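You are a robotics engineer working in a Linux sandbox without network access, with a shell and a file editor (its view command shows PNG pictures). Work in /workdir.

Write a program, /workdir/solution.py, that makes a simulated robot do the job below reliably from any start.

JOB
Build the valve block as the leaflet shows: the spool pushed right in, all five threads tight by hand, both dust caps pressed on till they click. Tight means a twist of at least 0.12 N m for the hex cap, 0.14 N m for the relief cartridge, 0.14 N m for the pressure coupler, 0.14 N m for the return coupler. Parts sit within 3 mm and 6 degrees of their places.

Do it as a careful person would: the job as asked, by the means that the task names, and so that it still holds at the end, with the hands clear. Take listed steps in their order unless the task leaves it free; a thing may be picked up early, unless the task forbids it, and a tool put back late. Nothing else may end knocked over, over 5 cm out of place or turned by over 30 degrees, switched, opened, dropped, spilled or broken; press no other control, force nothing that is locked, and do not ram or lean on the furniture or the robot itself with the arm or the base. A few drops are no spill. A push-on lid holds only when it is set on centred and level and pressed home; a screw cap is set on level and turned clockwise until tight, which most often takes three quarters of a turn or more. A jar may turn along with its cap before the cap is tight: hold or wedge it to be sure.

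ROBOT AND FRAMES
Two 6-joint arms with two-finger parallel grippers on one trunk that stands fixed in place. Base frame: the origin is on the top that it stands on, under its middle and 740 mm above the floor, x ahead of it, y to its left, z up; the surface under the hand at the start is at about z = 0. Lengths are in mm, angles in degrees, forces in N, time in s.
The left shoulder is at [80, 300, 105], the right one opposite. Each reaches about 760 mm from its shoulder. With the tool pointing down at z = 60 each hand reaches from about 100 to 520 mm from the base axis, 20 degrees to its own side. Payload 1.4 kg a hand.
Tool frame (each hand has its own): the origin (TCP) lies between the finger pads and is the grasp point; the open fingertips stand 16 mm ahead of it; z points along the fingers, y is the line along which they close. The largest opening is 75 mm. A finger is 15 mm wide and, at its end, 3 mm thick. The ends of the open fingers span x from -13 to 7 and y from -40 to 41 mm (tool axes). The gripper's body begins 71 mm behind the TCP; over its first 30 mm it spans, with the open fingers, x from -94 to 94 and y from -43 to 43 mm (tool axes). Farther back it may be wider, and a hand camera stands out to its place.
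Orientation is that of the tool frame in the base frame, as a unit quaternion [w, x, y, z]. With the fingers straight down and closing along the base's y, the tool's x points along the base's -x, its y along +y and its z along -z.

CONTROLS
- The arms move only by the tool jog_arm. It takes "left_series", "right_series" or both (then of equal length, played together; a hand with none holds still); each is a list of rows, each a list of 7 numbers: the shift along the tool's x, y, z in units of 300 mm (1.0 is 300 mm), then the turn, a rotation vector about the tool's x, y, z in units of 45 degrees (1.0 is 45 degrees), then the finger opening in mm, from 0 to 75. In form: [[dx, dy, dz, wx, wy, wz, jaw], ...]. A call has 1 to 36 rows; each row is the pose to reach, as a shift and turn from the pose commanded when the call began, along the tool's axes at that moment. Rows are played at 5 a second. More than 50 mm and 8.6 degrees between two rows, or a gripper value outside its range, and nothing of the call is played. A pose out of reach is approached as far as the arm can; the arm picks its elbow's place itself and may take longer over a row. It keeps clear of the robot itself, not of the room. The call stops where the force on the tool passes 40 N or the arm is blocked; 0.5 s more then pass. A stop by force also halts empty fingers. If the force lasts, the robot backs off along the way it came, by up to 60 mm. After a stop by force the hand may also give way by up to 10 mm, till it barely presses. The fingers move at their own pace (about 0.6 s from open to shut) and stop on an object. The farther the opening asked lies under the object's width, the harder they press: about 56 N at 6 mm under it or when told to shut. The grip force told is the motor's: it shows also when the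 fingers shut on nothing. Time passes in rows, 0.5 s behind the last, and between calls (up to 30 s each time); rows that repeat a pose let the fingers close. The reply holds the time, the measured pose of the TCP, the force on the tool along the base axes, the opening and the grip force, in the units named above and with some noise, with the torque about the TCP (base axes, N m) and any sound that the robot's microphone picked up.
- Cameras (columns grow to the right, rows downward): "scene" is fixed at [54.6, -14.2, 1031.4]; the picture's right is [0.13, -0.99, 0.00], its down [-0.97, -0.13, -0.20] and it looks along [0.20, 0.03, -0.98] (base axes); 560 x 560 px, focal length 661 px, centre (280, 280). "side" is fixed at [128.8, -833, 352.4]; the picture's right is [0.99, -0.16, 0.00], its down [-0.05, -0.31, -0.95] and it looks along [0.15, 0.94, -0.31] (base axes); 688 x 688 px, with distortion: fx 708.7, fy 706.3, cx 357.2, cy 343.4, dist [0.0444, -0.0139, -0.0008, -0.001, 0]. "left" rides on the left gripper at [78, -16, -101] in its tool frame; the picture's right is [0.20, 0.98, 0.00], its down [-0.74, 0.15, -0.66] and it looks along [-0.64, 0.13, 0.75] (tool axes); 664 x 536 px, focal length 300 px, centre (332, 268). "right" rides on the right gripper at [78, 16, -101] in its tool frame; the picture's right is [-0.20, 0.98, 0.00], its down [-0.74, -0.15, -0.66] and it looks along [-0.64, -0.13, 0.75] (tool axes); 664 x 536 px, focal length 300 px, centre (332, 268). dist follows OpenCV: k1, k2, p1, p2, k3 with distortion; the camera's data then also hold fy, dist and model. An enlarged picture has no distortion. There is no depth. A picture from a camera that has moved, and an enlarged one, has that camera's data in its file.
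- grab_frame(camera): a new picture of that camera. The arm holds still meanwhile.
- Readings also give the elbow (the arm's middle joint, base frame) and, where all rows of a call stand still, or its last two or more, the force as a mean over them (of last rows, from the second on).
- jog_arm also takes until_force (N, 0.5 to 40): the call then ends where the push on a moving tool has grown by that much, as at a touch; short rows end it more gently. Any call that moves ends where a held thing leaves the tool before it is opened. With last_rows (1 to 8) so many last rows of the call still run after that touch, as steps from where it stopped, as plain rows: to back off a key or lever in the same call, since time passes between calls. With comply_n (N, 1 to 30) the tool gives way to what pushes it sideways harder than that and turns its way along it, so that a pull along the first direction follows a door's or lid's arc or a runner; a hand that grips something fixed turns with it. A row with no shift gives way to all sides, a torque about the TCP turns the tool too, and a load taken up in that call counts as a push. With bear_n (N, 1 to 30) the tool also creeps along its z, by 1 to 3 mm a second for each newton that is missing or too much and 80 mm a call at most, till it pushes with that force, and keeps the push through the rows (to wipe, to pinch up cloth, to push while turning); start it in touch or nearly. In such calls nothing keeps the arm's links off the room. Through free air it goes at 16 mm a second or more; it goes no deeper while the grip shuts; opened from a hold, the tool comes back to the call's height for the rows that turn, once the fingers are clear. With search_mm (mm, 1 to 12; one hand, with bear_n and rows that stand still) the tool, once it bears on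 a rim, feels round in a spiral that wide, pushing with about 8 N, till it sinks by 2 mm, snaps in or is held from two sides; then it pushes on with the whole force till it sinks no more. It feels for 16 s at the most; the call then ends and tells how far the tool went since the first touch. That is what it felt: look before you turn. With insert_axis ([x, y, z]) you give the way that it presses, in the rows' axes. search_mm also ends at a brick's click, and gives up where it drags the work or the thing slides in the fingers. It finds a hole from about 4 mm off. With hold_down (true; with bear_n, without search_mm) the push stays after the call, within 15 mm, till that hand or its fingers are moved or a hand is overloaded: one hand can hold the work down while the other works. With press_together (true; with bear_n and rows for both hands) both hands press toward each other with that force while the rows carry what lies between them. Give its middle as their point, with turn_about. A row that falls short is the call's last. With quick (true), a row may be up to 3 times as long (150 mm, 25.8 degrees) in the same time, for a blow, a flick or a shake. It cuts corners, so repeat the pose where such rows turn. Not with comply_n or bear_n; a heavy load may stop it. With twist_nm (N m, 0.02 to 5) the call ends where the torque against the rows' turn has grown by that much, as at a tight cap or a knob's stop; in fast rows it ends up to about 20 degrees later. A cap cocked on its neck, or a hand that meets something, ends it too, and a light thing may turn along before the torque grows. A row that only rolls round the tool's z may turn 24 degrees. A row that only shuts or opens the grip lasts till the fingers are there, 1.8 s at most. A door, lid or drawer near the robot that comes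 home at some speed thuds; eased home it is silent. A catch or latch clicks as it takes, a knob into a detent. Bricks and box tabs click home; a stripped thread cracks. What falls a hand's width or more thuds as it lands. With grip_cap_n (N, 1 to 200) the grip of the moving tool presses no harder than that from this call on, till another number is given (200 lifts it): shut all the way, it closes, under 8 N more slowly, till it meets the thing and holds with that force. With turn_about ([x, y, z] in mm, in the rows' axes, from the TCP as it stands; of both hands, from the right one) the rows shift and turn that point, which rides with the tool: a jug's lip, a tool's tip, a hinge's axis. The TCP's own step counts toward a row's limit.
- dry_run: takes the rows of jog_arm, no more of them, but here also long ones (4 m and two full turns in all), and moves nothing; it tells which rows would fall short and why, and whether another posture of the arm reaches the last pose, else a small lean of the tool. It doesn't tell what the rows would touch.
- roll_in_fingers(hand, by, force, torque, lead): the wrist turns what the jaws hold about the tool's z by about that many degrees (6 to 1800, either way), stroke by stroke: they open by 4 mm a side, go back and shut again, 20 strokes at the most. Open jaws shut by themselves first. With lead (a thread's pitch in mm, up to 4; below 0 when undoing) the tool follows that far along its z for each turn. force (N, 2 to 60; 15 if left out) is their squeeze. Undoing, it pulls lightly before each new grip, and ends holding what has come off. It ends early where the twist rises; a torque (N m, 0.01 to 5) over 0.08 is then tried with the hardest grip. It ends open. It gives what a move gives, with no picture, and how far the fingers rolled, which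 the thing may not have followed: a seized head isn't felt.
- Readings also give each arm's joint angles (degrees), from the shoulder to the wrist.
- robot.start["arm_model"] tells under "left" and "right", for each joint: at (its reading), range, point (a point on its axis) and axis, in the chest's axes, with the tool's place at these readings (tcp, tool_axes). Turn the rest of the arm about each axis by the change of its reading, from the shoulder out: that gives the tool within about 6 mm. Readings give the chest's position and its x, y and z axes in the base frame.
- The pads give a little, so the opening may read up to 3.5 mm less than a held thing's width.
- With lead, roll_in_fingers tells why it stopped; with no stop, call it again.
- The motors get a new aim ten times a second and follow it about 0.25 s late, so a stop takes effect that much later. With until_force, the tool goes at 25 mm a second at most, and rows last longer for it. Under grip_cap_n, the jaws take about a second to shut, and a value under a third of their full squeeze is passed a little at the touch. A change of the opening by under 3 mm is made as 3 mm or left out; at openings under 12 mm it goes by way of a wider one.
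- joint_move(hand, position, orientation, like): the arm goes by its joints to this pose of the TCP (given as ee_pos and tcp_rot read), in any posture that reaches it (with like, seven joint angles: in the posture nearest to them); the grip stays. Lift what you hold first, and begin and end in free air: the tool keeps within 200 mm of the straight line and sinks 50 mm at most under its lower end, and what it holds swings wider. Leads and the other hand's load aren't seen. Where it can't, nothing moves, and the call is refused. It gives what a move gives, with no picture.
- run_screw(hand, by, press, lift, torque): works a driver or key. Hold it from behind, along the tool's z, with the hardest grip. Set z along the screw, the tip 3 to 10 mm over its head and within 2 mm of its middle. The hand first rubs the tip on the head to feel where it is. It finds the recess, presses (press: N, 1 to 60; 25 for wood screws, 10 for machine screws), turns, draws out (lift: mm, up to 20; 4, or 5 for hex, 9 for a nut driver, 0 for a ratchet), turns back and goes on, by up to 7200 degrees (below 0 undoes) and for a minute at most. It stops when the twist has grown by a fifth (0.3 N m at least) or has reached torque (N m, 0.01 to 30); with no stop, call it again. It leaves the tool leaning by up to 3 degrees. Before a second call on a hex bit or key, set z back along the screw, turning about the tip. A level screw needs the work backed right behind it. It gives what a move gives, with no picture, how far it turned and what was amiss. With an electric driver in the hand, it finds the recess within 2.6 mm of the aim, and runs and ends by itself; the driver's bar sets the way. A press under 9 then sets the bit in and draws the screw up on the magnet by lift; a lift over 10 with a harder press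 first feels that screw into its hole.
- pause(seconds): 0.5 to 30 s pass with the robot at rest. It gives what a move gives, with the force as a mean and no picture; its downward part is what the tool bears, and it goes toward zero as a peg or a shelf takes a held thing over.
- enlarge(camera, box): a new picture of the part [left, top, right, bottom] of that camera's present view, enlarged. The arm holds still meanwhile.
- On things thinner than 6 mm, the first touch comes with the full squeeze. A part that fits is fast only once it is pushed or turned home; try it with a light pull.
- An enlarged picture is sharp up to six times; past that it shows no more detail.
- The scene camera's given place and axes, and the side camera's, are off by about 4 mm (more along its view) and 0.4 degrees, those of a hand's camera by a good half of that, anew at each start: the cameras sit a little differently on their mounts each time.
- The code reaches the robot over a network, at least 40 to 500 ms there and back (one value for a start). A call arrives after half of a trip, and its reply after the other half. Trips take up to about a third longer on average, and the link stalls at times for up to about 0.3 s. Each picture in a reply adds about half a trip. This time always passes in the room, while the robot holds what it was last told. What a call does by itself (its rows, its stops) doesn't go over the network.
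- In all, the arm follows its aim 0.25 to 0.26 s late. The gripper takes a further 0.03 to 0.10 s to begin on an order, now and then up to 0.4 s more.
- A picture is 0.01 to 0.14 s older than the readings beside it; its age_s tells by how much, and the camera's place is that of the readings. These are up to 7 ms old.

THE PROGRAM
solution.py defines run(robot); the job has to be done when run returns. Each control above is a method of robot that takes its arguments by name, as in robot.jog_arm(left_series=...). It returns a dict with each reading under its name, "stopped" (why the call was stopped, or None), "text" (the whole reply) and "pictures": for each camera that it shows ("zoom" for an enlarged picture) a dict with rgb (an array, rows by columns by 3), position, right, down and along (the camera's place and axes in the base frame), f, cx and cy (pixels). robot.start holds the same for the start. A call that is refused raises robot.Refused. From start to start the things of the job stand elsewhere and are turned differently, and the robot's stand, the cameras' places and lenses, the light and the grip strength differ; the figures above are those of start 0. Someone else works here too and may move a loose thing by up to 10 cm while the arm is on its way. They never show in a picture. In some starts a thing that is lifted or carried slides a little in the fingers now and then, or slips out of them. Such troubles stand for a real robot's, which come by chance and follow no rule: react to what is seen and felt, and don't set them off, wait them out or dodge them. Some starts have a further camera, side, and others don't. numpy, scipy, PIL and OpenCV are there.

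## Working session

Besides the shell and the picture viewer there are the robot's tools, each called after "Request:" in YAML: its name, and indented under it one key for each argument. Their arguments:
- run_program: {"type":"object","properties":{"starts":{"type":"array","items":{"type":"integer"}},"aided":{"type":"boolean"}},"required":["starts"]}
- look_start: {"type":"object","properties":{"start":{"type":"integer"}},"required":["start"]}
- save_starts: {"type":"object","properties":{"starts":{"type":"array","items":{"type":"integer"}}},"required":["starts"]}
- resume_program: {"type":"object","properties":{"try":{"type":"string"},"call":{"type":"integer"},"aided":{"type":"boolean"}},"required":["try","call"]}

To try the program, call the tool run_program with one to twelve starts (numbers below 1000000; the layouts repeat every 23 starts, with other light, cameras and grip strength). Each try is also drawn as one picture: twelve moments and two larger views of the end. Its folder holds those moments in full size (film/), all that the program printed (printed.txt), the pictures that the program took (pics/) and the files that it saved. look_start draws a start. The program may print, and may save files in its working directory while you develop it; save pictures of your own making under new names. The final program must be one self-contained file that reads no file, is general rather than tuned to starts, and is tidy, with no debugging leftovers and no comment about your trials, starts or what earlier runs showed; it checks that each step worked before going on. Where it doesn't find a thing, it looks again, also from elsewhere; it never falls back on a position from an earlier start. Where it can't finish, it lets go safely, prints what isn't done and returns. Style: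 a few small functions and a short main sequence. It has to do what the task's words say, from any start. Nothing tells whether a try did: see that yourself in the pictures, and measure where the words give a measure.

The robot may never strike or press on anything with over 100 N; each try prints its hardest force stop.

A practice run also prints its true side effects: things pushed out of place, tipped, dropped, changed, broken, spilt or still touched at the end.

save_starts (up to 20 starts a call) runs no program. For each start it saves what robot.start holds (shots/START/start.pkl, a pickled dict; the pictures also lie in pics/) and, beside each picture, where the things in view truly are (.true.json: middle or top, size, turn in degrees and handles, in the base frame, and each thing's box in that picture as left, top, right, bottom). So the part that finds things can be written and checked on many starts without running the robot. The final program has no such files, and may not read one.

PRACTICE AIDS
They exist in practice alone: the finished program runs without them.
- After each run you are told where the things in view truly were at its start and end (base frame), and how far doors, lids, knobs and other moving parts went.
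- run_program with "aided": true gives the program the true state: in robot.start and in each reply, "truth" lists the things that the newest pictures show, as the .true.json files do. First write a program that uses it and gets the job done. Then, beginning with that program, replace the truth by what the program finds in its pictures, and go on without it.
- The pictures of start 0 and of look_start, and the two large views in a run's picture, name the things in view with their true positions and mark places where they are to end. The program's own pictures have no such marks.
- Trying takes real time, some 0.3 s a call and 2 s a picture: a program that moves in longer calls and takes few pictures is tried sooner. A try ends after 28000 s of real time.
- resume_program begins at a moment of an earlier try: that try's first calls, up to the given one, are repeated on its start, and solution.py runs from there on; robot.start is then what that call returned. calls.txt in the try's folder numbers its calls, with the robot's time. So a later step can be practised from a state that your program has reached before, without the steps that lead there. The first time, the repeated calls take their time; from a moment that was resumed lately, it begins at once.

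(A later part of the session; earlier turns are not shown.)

```bash
cd /workdir; cat src/h_bench.py src/i_plan.py
```

```text
# ---------------------------------------------------------------- the bench: what is where, and ways round it

DOWN = spin(Y, 180)
PARKED = np.array([0.0, -35, 75, 85, 0, 0])
MAST = [solid(pose((0, 0, 35)), (90, 90, 70), 45), solid(pose((0, 0, 60), Y * -18) @ pose(Z * 250), (64, 64, 500), 32)]


class Bench:
    """What is known of the bench, and the arms' ways over it. One arm is out at a time."""

    def __init__(self, robot):
        self.robot = robot
        self.arms = [Arm(robot, "left"), Arm(robot, "right")]
        self.block, self.station, self.parts = None, MAST, []

    def furnish(self, leaflet, width):
        """Notes what stands about the block."""
        self.station = MAST + [solid(self.block @ pose((*middle, size[2] / 2)), size) for middle, size, _ in FIXTURES + [STORES]]
        self.station.append(solid(leaflet @ LEAN @ pose((0, 50, 150)), (width, 130, 340)))

    def level(self, point):
        """The height at which a part rests there."""
        local = np.abs(carry(inv(self.block), point[None])[0, :2] - [middle for middle, _, _ in FIXTURES])
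        return max([0] + [level for off, (_, size, level) in zip(local, FIXTURES) if (2 * off < size[:2]).all()])

    def obstacles(self, without=()):
        without = [*without, *(arm.part for arm in self.arms)]
        return self.station + [part.solid() for part in self.parts if part not in without]

    def other(self, arm):
        return self.arms[arm is self.arms[0]]

    def clearance(self, arm, q, opening, solids, load=np.zeros((0, 3))):
        """Least gap of the fingers (and their load), and of the rest of the arm, in each of the postures (n, 6)."""
        frames = arm.frames(q)
        fingers = carry(frames[:, 6], np.vstack([finger_outline(opening), load]))
        links, _, radii = arm.balls
        balls, others = arm.ball_middles(frames), self.other(arm).ball_middles(self.other(arm).frames(PARKED))
        hand, trunk = links >= 3, links <= 1
        body = [(np.minimum(distance(balls[:, ~trunk], solids), balls[:, ~trunk, 2]) - radii[~trunk]).min(1),
                (norm(balls[:, hand, None] - balls[:, None, trunk]) - radii[hand, None] - radii[trunk]).min((1, 2)) - 5,
                (norm(fingers[:, ::3, None] - balls[:, None, trunk]) - radii[trunk]).min((1, 2)) - 5,
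                (norm(balls[:, ~trunk, None] - others) - radii[~trunk, None] - radii).min((1, 2)) - 25]
        return np.minimum(distance(fingers, solids), fingers[..., 2]).min(1), np.min(body, 0)

    def gaps(self, arm, q):
        """How far the arm keeps from everything in the postures (..., 6); negative where it can't take them."""
        gaps, able = np.full(q.shape[:-1], -99.0), arm.leeway(q) > 0
        if able.any():
            gaps[able] = np.min(self.clearance(arm, q[able], arm.width, self.obstacles(), arm.load()), 0)
        return gaps

    def route(self, arm, goal):
        """Corners of a way through free air to a posture, direct or by a detour."""
        ends, share = np.array([np.clip(arm.joints, *(arm.limits + [[0.1], [-0.1]])), goal]), np.linspace(0, 1, 21)[1:-1, None]
        margins = np.minimum(self.gaps(arm, ends) - 1 + 60 * share, 18).T
        if (self.gaps(arm, ends[0] + share * (goal - ends[0])) > np.minimum(margins[0], margins[1, ::-1])).all():
            return ends
        for spread in (12, 25, 50, 50):
            vias = ends[0] + RANDOM.uniform(0, 1, (400, 1)) * (goal - ends[0]) + RANDOM.normal(0, spread, (400, 6))
            vias = vias[self.gaps(arm, vias) > 25]
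            lengths = norm((vias[:, None] - ends) * [3, 3, 3, 1.5, 1.5, 1]).sum(1)
            for via in vias[np.argsort(lengths)[:80]]:
                if (self.gaps(arm, ends[:, None] + share * (via - ends[:, None])) > margins).all():
                    return np.array([ends[0], via, goal])
        raise Setback(f"the {arm.name} arm finds no free way")

    def travel(self, arm, goal, opening=None):
        """Takes the arm through free air to a posture."""
        if goal is not PARKED:
            self.park(self.other(arm))
        if arm.leeway(goal) < 0:
            raise Setback(f"the {arm.name} arm doesn't reach there")
        path, arm.fix = [], np.eye(4)
        for a, b in itertools.pairwise(self.route(arm, goal)):
            tools = arm.read_pose(np.linspace(a, b, 21))
            steps = twist(inv(tools[:-1]) @ tools[1:])
            rows = int(20 * max(norm(steps[:, :3]).max() / 36, norm(steps[:, 3:]).max() / 7)) + 1
            path += list(np.linspace(a, b, rows + 1)[1:])
        arm.follow(path, opening)

    def park(self, arm):
        """Folds an arm up out of the other's way."""
        if np.abs(arm.q - PARKED).max() > 5:
            self.travel(arm, PARKED)

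    def in_sight(self, eyes, points):
        """Which lines of sight pass the station and the arms' feet."""
        rays = points[..., None, :] + np.geomspace(12, 300, 16)[:, None] * unit(eyes - points)[..., None, :]
        return distance(rays, self.station + [solid(arm.foot, (100, 100, 320), 50) for arm in self.arms]).min(-1) > 2

    def viewpoints(self, arm, point, near, far, count=2000):
        """Free postures whose camera sees a point from that far, past the fingers; and the camera's places."""
        azimuth, tilt, roll = RANDOM.uniform((0, 0, 0), (360, 60, 360), (count, 3)).T
        tools = spin(Z, azimuth) @ spin(Y, tilt) @ spin(Z, roll) @ DOWN
        sights = (tools @ arm.seat())[:, :3, :3] @ unit(np.array([0, -0.42, 1]))
        eyes = point - sights * RANDOM.uniform(near, far, (count, 1))
        tools[:, :3, 3] = eyes - tools[:, :3, :3] @ arm.seat()[:3, 3]
        q = arm.solve(tools)
        keep = (arm.leeway(q) > 4) & (sights[:, 2] < -0.45)
        keep[keep] = self.gaps(arm, q[keep]) > (20 if arm.sightings else 45)
        return q[keep], eyes[keep]

    def view(self, point, near, far, way=-Z):
        """Takes a hand to where it sees a point, as nearly along a way as it can. Returns its arm."""
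        options = []
        for arm in self.arms:
            q, eyes = self.viewpoints(arm, point, near, far)
            cost = 0.3 * np.abs(q - arm.q).max(1) + 0.1 * norm(point - arm.foot[:3, 3]) - 0.15 * norm(point - eyes)
            cost -= 300 * (unit(point - eyes) @ way + self.in_sight(eyes, point))
            options += zip(cost, itertools.repeat(arm), q)
        for _, arm, q in sorted(options, key=lambda option: option[0])[:4]:
            with contextlib.suppress(Setback):
                self.travel(arm, q)
                return arm
            log("!! view failed", arm.name, q) #dbg
        raise Setback("no hand can look there")

    def calibrate(self, arm, views=8):
        """Improves the arm's model by looking at the block from postures that differ as much as they can."""
        tried, top = [arm.q], self.block[:3, 3] + BLOCK * Z
        for _ in range(views + 5):
            q, _ = self.viewpoints(arm, top, 170, 330)
            if len(arm.sightings) >= views or not len(q):
                break
            novelty = norm((q[:, None] - np.array(tried)) * [1.5, 1.5, 1.5, 1.3, 1.3, 0.7]).min(1)
            tried.append(q[np.argmax(np.minimum(novelty, 90) - 0.3 * np.abs(q - arm.q).max(1))])
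            with contextlib.suppress(Setback):
                self.travel(arm, tried[-1])
                picture, seen = arm.look(top, 190), self.block
                if len(arm.sightings) < 4:
                    seen = fit_block(picture, spot_block(picture, seen, 140, range(-8, 9, 4))[1], (8, 4))[0]
                seen, info, met = fit_block(picture, seen, (2, 2))
                log("  calibrate", arm.name, round(met, 2), twist(inv(self.block @ pose(BLOCK * Z)) @ seen @ pose(BLOCK * Z))) #dbg
                if met > 0.6:
                    arm.learn(self.block, seen, info)

    def register(self, arm, point):
        """Corrects what is left of the arm's error near a point on the block, as it stands now."""
        picture = arm.look(point, 170)
        if arm.part:
            arm.part.place = arm.tool() @ arm.hold
        picture.screens += [part.screen() for part in self.parts if norm(part.middle() - point) < 120]
        seen, _, met = fit_block(picture, self.block, (2, 0.7))
        if met > 0.3:
            arm.fix = pose(point - carry(seen @ inv(self.block), point[None])[0]) @ arm.fix
        snap_block(picture, seen, met); log("  register", round(met, 2), point - carry(seen @ inv(self.block), point[None])[0]) #dbg


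# ---------------------------------------------------------------- finding things

LIKELY, SURE = 0.15, 0.24  # trust in a recognised part


def find_block(bench):
    """Looks for the block with the fixed cameras, then with the hands."""
    fixed = [(name, None) for name in ("scene", "side") if name in bench.robot.start["pictures"]]
    hands = [(arm.name, np.array([arm.side * yaw, -5, 85, 85, 0, 0])) for yaw in (45, 10, 70) for arm in bench.arms]
    for name, posture in fixed + hands:
        if posture is not None:
            bench.travel(bench.arms[name == "right"], posture)
        picture = Picture(bench.robot.grab_frame(camera=name)["pictures"][name])
        score, block = spot_block(picture, pose(300 * X), 500, range(0, 360, 6))
        if score > 0.35:
            picture = Picture(bench.robot.enlarge(camera=name, box=picture.box(block[:3, 3] + BLOCK * Z, 220))["pictures"]["zoom"])
            block = fit_block(picture, spot_block(picture, block, 120, range(-6, 7, 2))[1], (10, 3))[0]
            block, _, met = fit_block(picture, block, (5, 2))
            snap_block(picture, block, met); log("block", name, round(score, 2), round(met, 2), twist(block)) #dbg
            if met > 0.6:
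                return align(block, pose(carry(block, BLOCK * Z[None])[0] * (X + Y)))
    raise Setback("the valve block is nowhere to be seen")


def find_station(bench):
    """Finds the block, calibrates the arms on it, and finds the leaflet, which gets a wide berth till then."""
    for arm in bench.arms:
        bench.park(arm)
    bench.block = find_block(bench)
    bench.furnish(bench.block @ pose(140 * Y), 720)
    for arm in bench.arms:
        bench.calibrate(arm)
    pictures = []
    for x in (-1, 1):
        point, way = carry(bench.block, np.array([[60 * x, 110, 70], [x, 3, -2.5]]))
        pictures.append(bench.view(point, 200, 420, unit(way - bench.block[:3, 3])).look())
    bench.furnish(spot_leaflet(pictures, bench.block), 460)
    snap_leaflet(pictures, bench) #dbg


def inspect(bench, arm, middle, width):
    """Takes a close picture of a point, and notes the part there unless a better known one takes up that room."""
    picture = arm.look(middle, width)
    eye = picture.camera[:3, 3]
    for _ in range(2):
        middle = eye + (middle - eye) * (bench.level(middle) + 10 - eye[2]) / (middle - eye)[2]
    part = recognise(picture, middle - 10 * Z)
    snap(picture, part.shape, part.place, "%s %.2f" % (part.shape.name, part.trust())) #dbg
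    rivals = [other for other in bench.parts if other.overlaps(part)]
    if part.trust() > LIKELY and bench.in_sight(eye, part.middle()) and not any(other.score > part.score for other in rivals):
        part.tries = max([other.tries for other in rivals if other.shape is part.shape], default=0)
        bench.parts = [other for other in bench.parts if other not in rivals] + [part]
        return part


def survey(bench, wanted, around):
    """Searches the bench outward from a point, till loose parts of the wanted shapes are known."""
    spots = np.array(list(itertools.product(np.arange(-60, 900, 45), np.arange(-800, 800, 45), [0]))) + RANDOM.uniform(0, 45) * (X + Y)
    spots = np.array([spot + bench.level(spot) * Z for spot in spots if min(norm(spot - arm.foot[:3, 3]) for arm in bench.arms) < 780])
    spots = spots[bench.in_sight(spots + 100 * Z, spots + 10 * Z)]
    while len(spots):
        far = norm((spots - around) @ bench.block[:3, :3] * (1, 1.6, 0))
        known = [part.shape for part in bench.parts if not part.fitted and part.trust() > (SURE if far.min() < 450 else LIKELY)]
        if not collections.Counter(wanted) - collections.Counter(known):
            return
        first, done = spots[far.argmin()], far == far.min()
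        for point in spots[norm(spots - first) < 130].mean(0), first:
            with contextlib.suppress(Setback):
                done |= scan(bench, point + 10 * Z, spots)
                break
        log("survey", first, done.sum(), len(spots), len(known)) #dbg
        spots = spots[~done]


def scan(bench, point, spots):
    """Looks for parts about a point. Tells which of the spots it has seen."""
    arm = bench.view(point, 150, 380)
    picture = arm.look(point, 320)
    snap(picture, None, None, "tile") #dbg
    eye, middles = picture.camera[:3, 3], spots + 10 * Z
    seen = bench.in_sight(eye, middles) & (unit(eye - middles)[:, 2] > 0.55)
    for near in middles + 32 * spin(Z, np.arange(0, 360, 45))[:, None, :3, 0]:
        seen &= picture.shows(picture.project(near)) & ~picture.hides(near)
    guesses = [guess for spot in spots[seen] for guess in guess_parts(picture, spot, 26, 1.5)[:1]]
    tried = []
    for guess in sorted(guesses, key=lambda part: -part.score):
        settled = tried + [part for part in bench.parts if part.trust() > SURE and part.score > guess.score - 0.1]
        if guess.score > 0.12 + 0.0015 * guess.shape.length and not any(other.overlaps(guess) for other in settled):
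            log("   guess", guess.shape.name, round(guess.score, 2), guess.middle()) #dbg
            tried.append(inspect(bench, arm, guess.middle(), max(90, guess.shape.length + 25)) or guess)
    return seen


# ---------------------------------------------------------------- choosing grasps

PITCHES = np.array([0, *(side * p for p in (15, 30, 40, 45, 50, 55, 60, 70, 80, 90, 120, 135) for side in (1, -1))])
LIFT = pose(35 * Z)
PLAY = 12  # the fingers come at a part this much wider than it is


def grasps(shape):
    """The tool's pose on a part for each pitch: 0 is along its axis; above 0 the camera is toward its top."""
    turned = spin(Y, PITCHES) @ DOWN
    corners = carry(turned, np.array([[6.5, 0, TIP], [-6, 0, TIP]]))
    reach = np.where(np.abs(PITCHES) < 20, 6.2, min(shape.widest - 2.5, 7))
    beyond = np.where(PITCHES < 0, corners[..., 0].max(1) - reach, corners[..., 0].min(1) + reach)
    height = np.where(np.abs(PITCHES) > 90, shape.length - 3 - corners[..., 2].max(1), shape.waist - corners[..., 2].min(1))
    return pose(np.c_[-beyond, 0 * beyond, height]) @ turned


def strain(bench, arm, tools, opening, without, away=LIFT):
    """How awkward these poses of the tool, and the way out of them, are; infinite where they can't be had."""
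    flat = tools.reshape(-1, 4, 4)
    q = arm.solve(np.array([flat, away @ flat]))
    leeway = arm.leeway(q).min(0)
    cost, able = np.full(len(flat), np.inf), (leeway > 3) & (flat[:, 2, 2] < 0.1) & (np.abs(flat[:, 2, 1]) < 0.7)
    if able.any():
        gaps = bench.clearance(arm, q[:, able].reshape(-1, 6), opening, bench.obstacles(without))
        fingers, body = np.reshape(gaps, (2, 2, -1)).min(1)
        tight = 6 * np.maximum(5 - fingers, 0) + 1.5 * np.maximum(20 - body, 0) + np.maximum(15 - leeway[able], 0)
        awkward = tight + 60 * np.abs(flat[able, 2, 1]) + 0.03 * np.abs(q[0, able, 5])
        cost[able] = np.where((fingers > 0.8) & (body > 5), awkward, np.inf)
    return cost.reshape(tools.shape[:-2])


def cheapest(tools, costs):
    return tools[np.arange(len(tools)), costs.argmin(1)], costs.min(1)


def pick_costs(bench, arm, part, place):
    """For each pitch, the best tool pose to take a part at that place, and its cost."""
    level = np.degrees(np.arctan2(place[2, 1], place[2, 0]))
    rolls = np.arange(0, 360, 60) if part.shape.flats else level + np.arange(0, 360, 15)
    tools = place @ spin(Z, rolls) @ grasps(part.shape)[:, None]
    return cheapest(tools, strain(bench, arm, tools, part.shape.girth + PLAY, [part]))


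def put_costs(bench, arm, part, goal, away):
    """For each pitch, the best tool pose to set a part at a goal, turned as it may be, and its cost."""
    tools = goal @ spin(Z, np.arange(0, 360, 10)) @ grasps(part.shape)[:, None]
    host = [other for other in bench.parts if other.fitted and other.overlaps(Part(part.shape, goal))]
    tools, costs = cheapest(tools, strain(bench, arm, tools, part.shape.girth + 8, [part, *host], away))
    return tools, np.where(np.abs(PITCHES) > 90, np.inf, costs + 0.4 * np.abs(PITCHES) + 15 * (PITCHES < -20))


Move = collections.namedtuple("Move", "cost arm take put")


def best_move(bench, takes, puts):
    """Of the picks and the puts of both arms, the pair with the same pitch that costs least."""
    moves = [Move(a + b, arm, take, put) for arm, picks, sets in zip(bench.arms, takes, puts) for take, a, put, b in zip(*picks, *sets)]
    return min(moves, key=lambda move: move.cost)


def free_places(bench, part, tilts, count):
    """Poses in which a part could be laid down on the bare bench, out of the spool's way."""
    spots = carry(bench.block, RANDOM.uniform((-400, -260, 0), (400, 200, 0), (30 * count, 3)))
    solids = bench.obstacles([part]) + [solid(bench.block @ BORE, (60, 60, 260))] + [solid(arm.foot, (130, 240, 100)) for arm in bench.arms]
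    spots = spots[(distance(spots + 5 * Z, solids) > part.shape.length / 2 + 25) & (spots[:, 0] > 80)]
    return [pose(spot + 0.5 * Z) @ part.shape.resting(RANDOM.choice(tilts), RANDOM.uniform(0, 360)) for spot in spots[:count]]


def plan_move(bench, part, goal, away):
    """How to take a part to a goal, or else to a place from which that goes better. Tells which of the two it is."""
    takes = [pick_costs(bench, arm, part, part.place) for arm in bench.arms]
    puts = [put_costs(bench, arm, part, goal, away) for arm in bench.arms]
    best, direct = best_move(bench, takes, puts), True
    log("  direct", best.arm.name, best.cost) #dbg
    for count in (60, 150):
        if best.cost > (65 if direct else 1e3):
            for place in free_places(bench, part, [tilt for tilt in part.shape.rests if tilt in (0, 61, 64, 90)], count):
                stops = [pick_costs(bench, arm, part, place) for arm in bench.arms]
                move = best_move(bench, takes, stops)
                move = move._replace(cost=0.5 * move.cost + min(best_move(bench, stops, puts).cost, 500) + 20)
                if move.cost < best.cost:
                    best, direct = move, False
    if best.cost == np.inf:
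        raise Setback(f"neither hand can take the {part.shape.name} to its place")
    return best, direct


def plan_strokes(bench, part, seat):
    """The arm, its grasp on a part that is to be screwed down to a seat, and how far it can turn it in a stroke."""
    options = []
    for arm in bench.arms:
        for pitch, grasp in zip(PITCHES[:7], grasps(part.shape)):
            tools = spin(Z, -10.0 * np.arange(54)) @ grasp
            costs = strain(bench, arm, seat @ tools, 2 * part.shape.widest + 8, [part], pose(18 * Z))
            costs[1:][np.abs(np.diff(arm.solve(seat @ tools), axis=0)).max(1) > 25] = np.inf
            pace = 6 if part.shape.flats else 2
            for first, n in itertools.product(range(0, 36, pace), range(pace, 19, pace)):
                cost = costs[first:first + n + 1].max() + 2 * abs(pitch) + 500 / n
                options.append((cost, arm, tools[first], 10 * n))
    cost, arm, grasp, span = min(options, key=lambda option: option[0])
    if cost == np.inf:
        raise Setback(f"neither hand can turn the {part.shape.name}")
    log("  strokes", arm.name, round(cost), np.degrees(np.arccos(-grasp[2, 2])).round(), span) #dbg
    return arm, grasp, span
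```

```bash
cd /workdir; cat src/j_job.py src/z_dev.py
```

```text
# ---------------------------------------------------------------- the job

DROP, SCREW, PUSH, CLICK = range(4)
PITCH = 1.5  # of the threads
TWIST = 0.25  # N m: well over what any of the threads needs


class Step:
    """A part goes into a mouth (z outward): by entry while it is held, and by seat in the end."""

    def __init__(self, shape, port, kind, entry, seat, height=0):
        self.shape, self.kind, self.entry, self.seat = shape, kind, entry, seat
        self.name = f"{shape.name} at {port}"
        self.local = pose((*PORTS[port][:2], BLOCK[2] + height)) if port in PORTS else BORE
        self.force = {DROP: 5, SCREW: 4, PUSH: 12, CLICK: 28}[kind]


STEPS = [Step(POPPET, "CV1", DROP, 6, 42), Step(POPPET, "CV2", DROP, 6, 42),
         Step(SPRING, "CV1", DROP, 4, 23.5), Step(SPRING, "CV2", DROP, 4, 23.5),
         Step(HEX_CAP, "CV1", SCREW, 2, 8), Step(HEX_CAP, "CV2", SCREW, 2, 8),
         Step(CARTRIDGE, "RV", SCREW, 14, 20), Step(SPOOL, "the side bore", PUSH, 70, 70),
         Step(PRESSURE, "P", SCREW, 4, 10), Step(RETURN, "T", SCREW, 4, 10),
         Step(RED_CAP, "P", CLICK, 15, 15, 34), Step(BLUE_CAP, "T", CLICK, 10, 10, 44)]


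def offset(mouth, place):
    """How deep a part is in a mouth, how far off its axis, and by how many degrees it is askew."""
    local = inv(mouth) @ place
    return -local[2, 3], norm(local[:2, 3]), np.degrees(np.arccos(min(local[2, 2], 1)))


def look_at(bench, arm, shape, place):
    """A close picture of a part, of which the block may hide some."""
    picture = arm.look(shape.middle(place), 1.2 * shape.length + 25)
    corners = np.array(list(itertools.product((-0.5, 0.5), (-0.5, 0.5), (0, 0.98)))) * BLOCK
    picture.screens.append(ConvexHull(carry(bench.block, corners)).equations)
    return picture


def choose(bench, shape):
    """A loose part of this shape, looked at afresh; it is searched for where it is gone."""
    around, searches = bench.block[:3, 3], 0
    for _ in range(8):
        loose = [part for part in bench.parts if part.shape is shape and not part.fitted]
        known = max(loose, key=Part.trust, default=None)
        if searches < 3 and (known is None or known.trust() < LIKELY and not searches):
            survey(bench, [shape], around)
            searches += 1
        elif known:
            around, known.score = known.middle(), 0
            with contextlib.suppress(Setback):
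                part = inspect(bench, bench.view(around, 150, 220), around, max(75, shape.length + 25))
                if part and part.shape is shape:
                    part.tries += 1
                    return part
            bench.parts = [part for part in bench.parts if part is not known]
    raise Setback(f"no {shape.name} is to be found")


def check_hold(bench, arm):
    """Looks how the held part sits in the fingers."""
    shape, guess = arm.part.shape, arm.tool() @ arm.hold
    picture = look_at(bench, arm, shape, guess)
    place, met = fit_part(picture, shape, guess, (2.5, 1, 2.5, 1.5, 5, 1.5), arm.tool(), wide=True)
    if met < 0.55:
        slid = fit_part(picture, shape, guess, (5, 1, 5, 2, 14, 2), arm.tool(), wide=True)
        log("  slid?", round(met, 2), round(slid[1], 2)) #dbg
        place, met = slid if slid[1] > met + 0.05 else (place, met)
    snap(picture, shape, place, "hand %.2f" % met); log("  in hand", round(met, 2), (shape.middle(place) - shape.middle(guess)) @ arm.tool()[:3, :3], round(offset(guess, place)[2], 1), arm.width) #dbg
    if met < 0.25 or not arm.holds():
        raise Setback(f"the {shape.name} isn't in the fingers as it should be")
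    arm.hold = inv(arm.tool()) @ align(guess, place)


def take(bench, arm, part, tool, away=LIFT):
    """Comes down on a part, looking at it once more on the way, and grips it."""
    shape = part.shape
    bench.travel(arm, arm.solve(away @ tool), shape.girth + PLAY)
    picture = look_at(bench, arm, shape, part.place)
    place, met = fit_part(picture, shape, part.place, (2.5, 2.5, 1.5, 1.5, 1.5, 3), wide=True)
    snap(picture, shape, place, "pre %.2f" % met); log("  pre", round(met, 2), shape.middle(place) - part.middle()) #dbg
    if met < 0.3:
        raise Setback(f"the {shape.name} isn't where it was")
    tool, part.place = align(part.place, place) @ inv(part.place) @ tool, align(part.place, place)
    arm.glide(tool, 8)
    arm.settle(tool, 1)
    arm.hold = inv(arm.tool()) @ part.place
    arm.grip(0, 30)
    arm.part = part
    log("  grip", arm.width, shape.girth) #dbg
    if not arm.holds():
        raise Setback(f"the fingers missed the {shape.name}")
    part.tries = 0


def release(arm):
    """Lets go of a part where it is and lifts the hand off it."""
    part = arm.part
    part.place = arm.tool() @ arm.hold
    arm.let_go(part.shape.girth + 8)
    arm.rise()


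def lay_down(bench, arm, tool):
    """Sets the held part on the bench, with the tool about in that pose."""
    bench.travel(arm, arm.solve(LIFT @ tool))
    with contextlib.suppress(Setback):
        check_hold(bench, arm)
    tool = pose((0.3 - carry(tool @ arm.hold, arm.part.shape.hull)[:, 2].min()) * Z) @ tool
    arm.glide(pose(4 * Z) @ tool, 8)
    arm.glide(tool, 1.5)
    release(arm)


def feed(arm, step, mouth):
    """Feeds the held part into a mouth; where it stalls, the hand pushes harder and feels round in circles."""
    out, level = mouth[:3, 2], align(arm.tool() @ arm.hold, mouth) @ inv(arm.hold)
    depth = offset(mouth, arm.tool() @ arm.hold)[0]
    if depth < 1:
        above, depth = pose(2.5 * out) @ level, -2.5
        arm.glide(above, 4)
        arm.settle(above, 0.7, arm.hold[:3, 3], 1 - 0.7 * np.abs(out))
        log("   above", twist(inv(mouth) @ align(mouth, arm.tool() @ arm.hold))[:5]) #dbg
    force, stride, sway, arm.clicked = 0, 4, 0, False
    while force <= step.force and not arm.clicked and (step.kind != DROP or depth < step.entry):
        share = np.linspace(0, 1, 17 if sway else 7)[1:, None]
        circles = sway * np.sin(np.pi * share) ** 0.5 * carry(spin(Z, 720 * share[:, 0]), X[None])[:, 0] @ mouth[:3, :3].T
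        sink = depth + stride * np.minimum(share * (4 if sway else 1), 1)
        arm.follow(arm.solve(pose(circles - sink * out) @ level), push=-force * out)
        gain = offset(mouth, arm.tool() @ arm.hold)[0] - depth
        log("   feed F", force, "stride", round(stride, 1), "sway", sway, twist(inv(mouth) @ align(mouth, arm.tool() @ arm.hold))[:5], arm.reply[arm.name + "_force"]) #dbg
        depth += gain
        stride = max(min(1.5 * gain, 10, step.entry + 1 - depth), 1.5)
        if gain < 1 or depth > step.entry:
            force += 1 if force < 4 and depth < 4 else 2 if force < 8 else 4
            sway = min(sway + 1.5, 4.5) if depth < min(2, step.entry - 1) else 1.5 * (depth < step.entry - 1)
        else:
            sway = 0


def set_in(bench, arm, step, mouth):
    """Feeds the held part in, and lets go once it is seen to be in."""
    for attempt in range(4):
        bench.register(arm, mouth[:3, 3])
        check_hold(bench, arm)
        depth, off, _ = offset(mouth, arm.tool() @ arm.hold)
        log("  set_in", round(depth, 1), round(off, 1)) #dbg
        if attempt and (arm.clicked or off < 2.5 and depth > (step.entry - 2 if attempt < 3 else 2)):
            return release(arm)
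        feed(arm, step, mouth)
    raise Setback(f"the {step.name} doesn't go in")


def bring(bench, step, mouth, part):
    """Takes a loose part and sets it in, or else lays it down where it is better to be had. Tells whether it clicked."""
    goal, hover = mouth @ pose(-step.entry * Z), pose((step.entry + 8) * mouth[:3, 2])
    (cost, arm, tool, put), direct = plan_move(bench, part, goal, pose(15 * Z) @ hover)
    log("  move", arm.name, round(cost), direct, "pitch", np.degrees(np.arccos(-tool[:3, 2] @ part.place[:3, 2])).round()) #dbg
    take(bench, arm, part, tool)
    arm.rise()
    check_hold(bench, arm)
    if not direct:
        return lay_down(bench, arm, put)
    bench.travel(arm, arm.solve(pose(15 * Z) @ hover @ put))
    arm.glide(hover @ put, 6)
    set_in(bench, arm, step, mouth)
    return arm.clicked


def push_on(bench, step, mouth, part):
    """Takes hold of a part that stands in its mouth, and feeds it further. Tells whether it clicked."""
    options = [pick_costs(bench, arm, part, part.place) for arm in bench.arms]
    move = best_move(bench, options, [(tools, 0.4 * np.abs(PITCHES)) for tools, _ in options])
    if move.cost == np.inf:
        raise Setback(f"neither hand can take hold of the {step.name}")
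    take(bench, move.arm, part, move.take)
    set_in(bench, move.arm, step, mouth)
    return move.arm.clicked


def screw(bench, step, mouth, part):
    """Turns a part down stroke by stroke. Tells whether it has taken the full twist."""
    frame, depth = align(part.place, mouth), min(offset(mouth, part.place)[0], step.seat)
    arm, grasp, span = plan_strokes(bench, part, frame @ pose(-step.seat * Z))
    opening = 2 * step.shape.widest + 8

    def tools(angles, press=0.0):
        return frame @ pose(-(depth + press) * Z) @ spin(Z, -np.array(angles, float)) @ grasp

    def angle():
        return span / 2 - twist(inv(frame) @ arm.tool() @ inv(spin(Z, -span / 2) @ grasp))[5]

    def turn(to, pace=7.4, press=0.0, **options):
        angles = np.linspace(angle(), to, int(abs(to - angle()) / pace) + 2)[1:]
        return arm.follow(arm.solve(tools(angles, press)), **options)

    bench.travel(arm, arm.solve(tools(0, -12)), opening)
    bench.register(arm, mouth[:3, 3])
    arm.glide(tools(0), 6)
    arm.settle(tools(0), 1)
    tight = False
    for _ in range(int((step.seat - depth) / PITCH * 360 / span) + 6):
        arm.grip(0, 20)
        width = arm.width #dbg
        if not step.shape.girth - 4 < arm.width < opening - 4:
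            break
        stopped = turn(span, press=1.7, twist_nm=0.06)
        depth = min(depth + PITCH * angle() / 360, step.seat)
        log("   stroke", round(angle()), round(depth, 1), width, arm.width, stopped, (inv(tools(angle())) @ arm.tool())[:3, 3]) #dbg
        if stopped:
            if angle() > span - 25:
                arm.let_go(opening)
                turn(angle() - 60 if step.shape.flats else 0)
            arm.grip(0, 200)
            before = angle()
            tight = turn(before + 25, 1, twist_nm=TWIST) and angle() < before + 8
            log("   tighten", round(before, 1), round(angle(), 1), tight, arm.width, arm.reply[arm.name + "_ft_torque"]) #dbg
        if tight:
            break
        arm.let_go(opening)
        turn(0)
    arm.let_go(opening)
    arm.rise()
    return tight


def lies_inside(bench, step, mouth):
    """Whether a dropped part shows down in its port: a spring by its brass, a poppet by the dark gap round it."""
    arm = bench.view(mouth[:3, 3], 150, 220)
    bench.register(arm, mouth[:3, 3])
    picture = arm.look(mouth[:3, 3], 45)
    rays = np.linspace(4, 10, 25)[:, None, None] * spin(Z, np.arange(0, 360, 10))[:, :3, 0] + (step.shape.length - step.seat) * Z
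    rgb = sample(blur(picture.rgb, 1), picture.project(carry(mouth, rays)))
    grey = rgb.mean(-1) + 1
    marks = tints(rgb, 128)[..., BRASS] > 0.6 if step.shape is SPRING else grey[3:-3] < 0.7 * np.minimum(grey[:-6], grey[6:])
    snap(picture, None, None, "down %.2f" % marks.any(0).mean()); log("  inside", marks.any(0).mean(), truth_at(bench, arm, step.shape)) #dbg
    return marks.any(0).mean() > 0.2


def stands_in(bench, step, mouth, way):
    """The part as it stands out of its mouth, seen along a way; or None."""
    shape, deepest = step.shape, step.entry if step.kind == DROP else step.seat
    arm = bench.view(shape.middle(mouth @ pose(-step.entry / 2 * Z)), 150, 220, bench.block[:3, :3] @ way)
    bench.register(arm, mouth[:3, 3])
    picture = look_at(bench, arm, shape, mouth @ pose(-step.entry * Z))
    fits = [fit_part(picture, shape, mouth @ pose(-depth * Z), (1, 1, 3, 3, 3, 10), mouth, wide=True)
            for depth in np.linspace(deepest, 0, 2 + int(deepest / 12))]
    place, met = max(fits, key=lambda fit: fit[1])
    depth, off, _ = offset(mouth, place)
    snap(picture, shape, place, "port %.2f" % met); log("  look_in", [round(float(f[1]), 2) for f in fits], np.array(offset(mouth, place)), truth_at(bench, arm, shape)) #dbg
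    if step.kind == CLICK:
        top = sample(picture.rgb, picture.project(carry(place, shape.length * Z[None, None])))
        met += 0.1 if tints(top, 128)[0, 0, int(shape.finish[-1])] > 0.4 else -1
    if met > (0.5 if step.kind == DROP else 0.42) and off < 4 and depth < deepest + 3:
        return Part(shape, place)


def look_in(bench, step, mouth):
    """The part as it stands or lies in its mouth, or None where two looks don't show it."""
    for way in ((-0.3, 0.2, -0.93), (-0.5, -0.3, -0.8)) if step.local is BORE else ((0, 0.6, -0.8), (0.55, 0.25, -0.8)):
        with contextlib.suppress(Setback):
            if part := stands_in(bench, step, mouth, way):
                return part
            if step.kind == DROP and lies_inside(bench, step, mouth):
                return Part(step.shape, mouth @ pose(-step.seat * Z))


def recover(bench):
    """Frees the hands after a setback; a part that is still held is laid on the bench if that can be done."""
    for arm in bench.arms:
        with contextlib.suppress(Setback):
            if arm.holds() and distance(carry(arm.tool(), arm.load()), bench.station).min() > -2:
                arm.rise()
                tools = np.array(free_places(bench, arm.part, arm.part.shape.rests, 300)) @ spin(Z, np.arange(0, 360, 30))[:, None] @ inv(arm.hold)
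                costs = strain(bench, arm, tools, arm.part.shape.girth + 8, [])
                lay_down(bench, arm, tools.reshape(-1, 4, 4)[costs.argmin()])
        with contextlib.suppress(Setback):
            if arm.part:
                release(arm)
            elif np.abs(arm.q - PARKED).max() > 5:
                arm.let_go(max(arm.width, 35))
                arm.rise()


def build(bench, step):
    """Does one step, going by what it sees in the mouth after each go."""
    mouth, part, pushes = bench.block @ step.local, None, 0
    for _ in range(12):
        work = bring if part is None else screw if step.kind == SCREW else push_on
        part, felt = part or choose(bench, step.shape), False
        try:
            felt = work(bench, step, mouth, part)
            pushes += work is push_on
        except Setback as trouble:
            print(f"{step.name}: {trouble}")
            log("!! setback", trouble) #dbg
            recover(bench)
        part = look_in(bench, step, mouth) if norm(part.middle() - mouth[:3, 3]) < 80 else None
        if part:
            bench.parts = [other for other in bench.parts if other.fitted or not other.overlaps(part)] + [part]
            short = step.seat - offset(mouth, part.place)[0]
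            if {SCREW: felt and work is screw and short < 3, CLICK: (felt or pushes > 1) and short < 3}.get(step.kind, short < 1.5):
                part.fitted = True
                return
    raise Setback(f"the {step.name} could not be fitted")


def run(robot):
    bench, todo = Bench(robot), list(STEPS)
    dev_start(bench) #dbg
    try:
        find_station(bench)
        survey(bench, [step.shape for step in todo], bench.block[:3, 3])
        dev_inventory(bench) #dbg
        while todo:
            log("==", todo[0].name) #dbg
            build(bench, todo[0])
            todo.pop(0)
    except (Setback, robot.Refused) as trouble:
        print(f"Giving up: {trouble}. Not done: {', '.join(step.name for step in todo)}.")
        log("!! giving up", trouble) #dbg
        recover(bench)
    for arm in bench.arms:
        with contextlib.suppress(Setback):
            bench.park(arm)
    log("end") #dbg


# ---- development only
import time, pickle, copy, resource
np.set_printoptions(precision=1,suppress=True,linewidth=220)
T0=time.time();N=[0];DEV={}
def log(*a):
    with open('log.txt','a') as f: print('%.0f/%.0f'%(time.time()-T0,time.process_time()),*a,file=f)
def draw(p,shape=None,place=None,text='',points=None):
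    im=(255*(p.rgb/255)**.75).astype(np.uint8)[:,:,::-1].copy()
    if shape is not None: points=carry(place,outline(p,shape,place)[0])
    if points is not None:
        for u in p.project(points).clip(-999,2000): cv2.circle(im,tuple((u*16).round().astype(int)),20,(255,0,255),-1,cv2.LINE_AA,4)
    cv2.putText(im,text,(5,im.shape[0]-10),0,.9,(0,255,255),2)
    return im
def snap(p,shape,place,text,points=None):
    N[0]+=1;cv2.imwrite('d%03d.jpg'%N[0],draw(p,shape,place,'%d %s'%(N[0],text),points));log('     #%d'%N[0],text)
    q=copy.copy(p);q.rgb=cv2.imencode('.jpg',p.rgb.astype(np.uint8),[1,97])[1];pickle.dump((q.__dict__,shape.name if shape else None,place,text,DEV['b'].block),open('d%03d.pkl'%N[0],'wb'))
def snap_block(p,seen,met):
    pts=carry(seen,block_edges((inv(seen)@p.camera)[:3,3])[0]);snap(p,None,seen,'block %.2f'%met,pts[~p.hides(pts)])
def snap_leaflet(pictures,bench):
    f=inv(bench.station[-1][0])@pose((0,-50,-150));t=np.linspace(0,1,40)[:,None]
    pts=carry(f,np.vstack([(t*X-X/2)*LEAFLET,(t*X-X/2+Z)*LEAFLET,(t*Z-X/2)*LEAFLET,(t*Z+X/2)*LEAFLET]))
    for p in pictures: snap(p,None,f,'leaflet',pts)
def shape_of(t):
    n=t['name']
    if n=='dust cap': return RED_CAP if t['size'][2]<20 else BLUE_CAP
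    return {'poppet':POPPET,'poppet spring':SPRING,'hex cap':HEX_CAP,'relief cartridge':CARTRIDGE,'pressure coupler':PRESSURE,'return coupler':RETURN,'control spool':SPOOL}.get(n)
def dev_start(bench):
    DEV['b']=bench;tr=[t for t in bench.robot.start.get('truth',[]) if t['name']=='valve block']
    if tr: DEV['block']=pose(np.array(tr[0]['centre'])*(X+Y),Z*tr[0]['yaw']);log('true block',twist(DEV['block']))
def truth_at(bench,arm,shape):
    if 'block' not in DEV: return ''
    r=bench.robot.grab_frame(camera=arm.name)
    return [(carry(inv(DEV['block']),np.array([t['centre']]))[0].round().astype(int).tolist(),t['tilt']) for t in r['truth'] if shape_of(t) is shape]
def dev_inventory(bench):
    tr=bench.robot.start.get('truth',[])
    for p in bench.parts:
        m=carry(inv(bench.block),p.middle()[None])[0];e=[m-carry(inv(DEV['block']),np.array([t['centre']]))[0] for t in tr if shape_of(t) is p.shape] if 'block' in DEV else []
        log('  part',p.shape.name,round(p.score,2),round(p.trust(),2),m,round(offset(np.eye(4),p.place)[2]),min(e,key=norm) if e else '')
    log('memory',resource.getrusage(resource.RUSAGE_SELF).ru_maxrss//1024)
```

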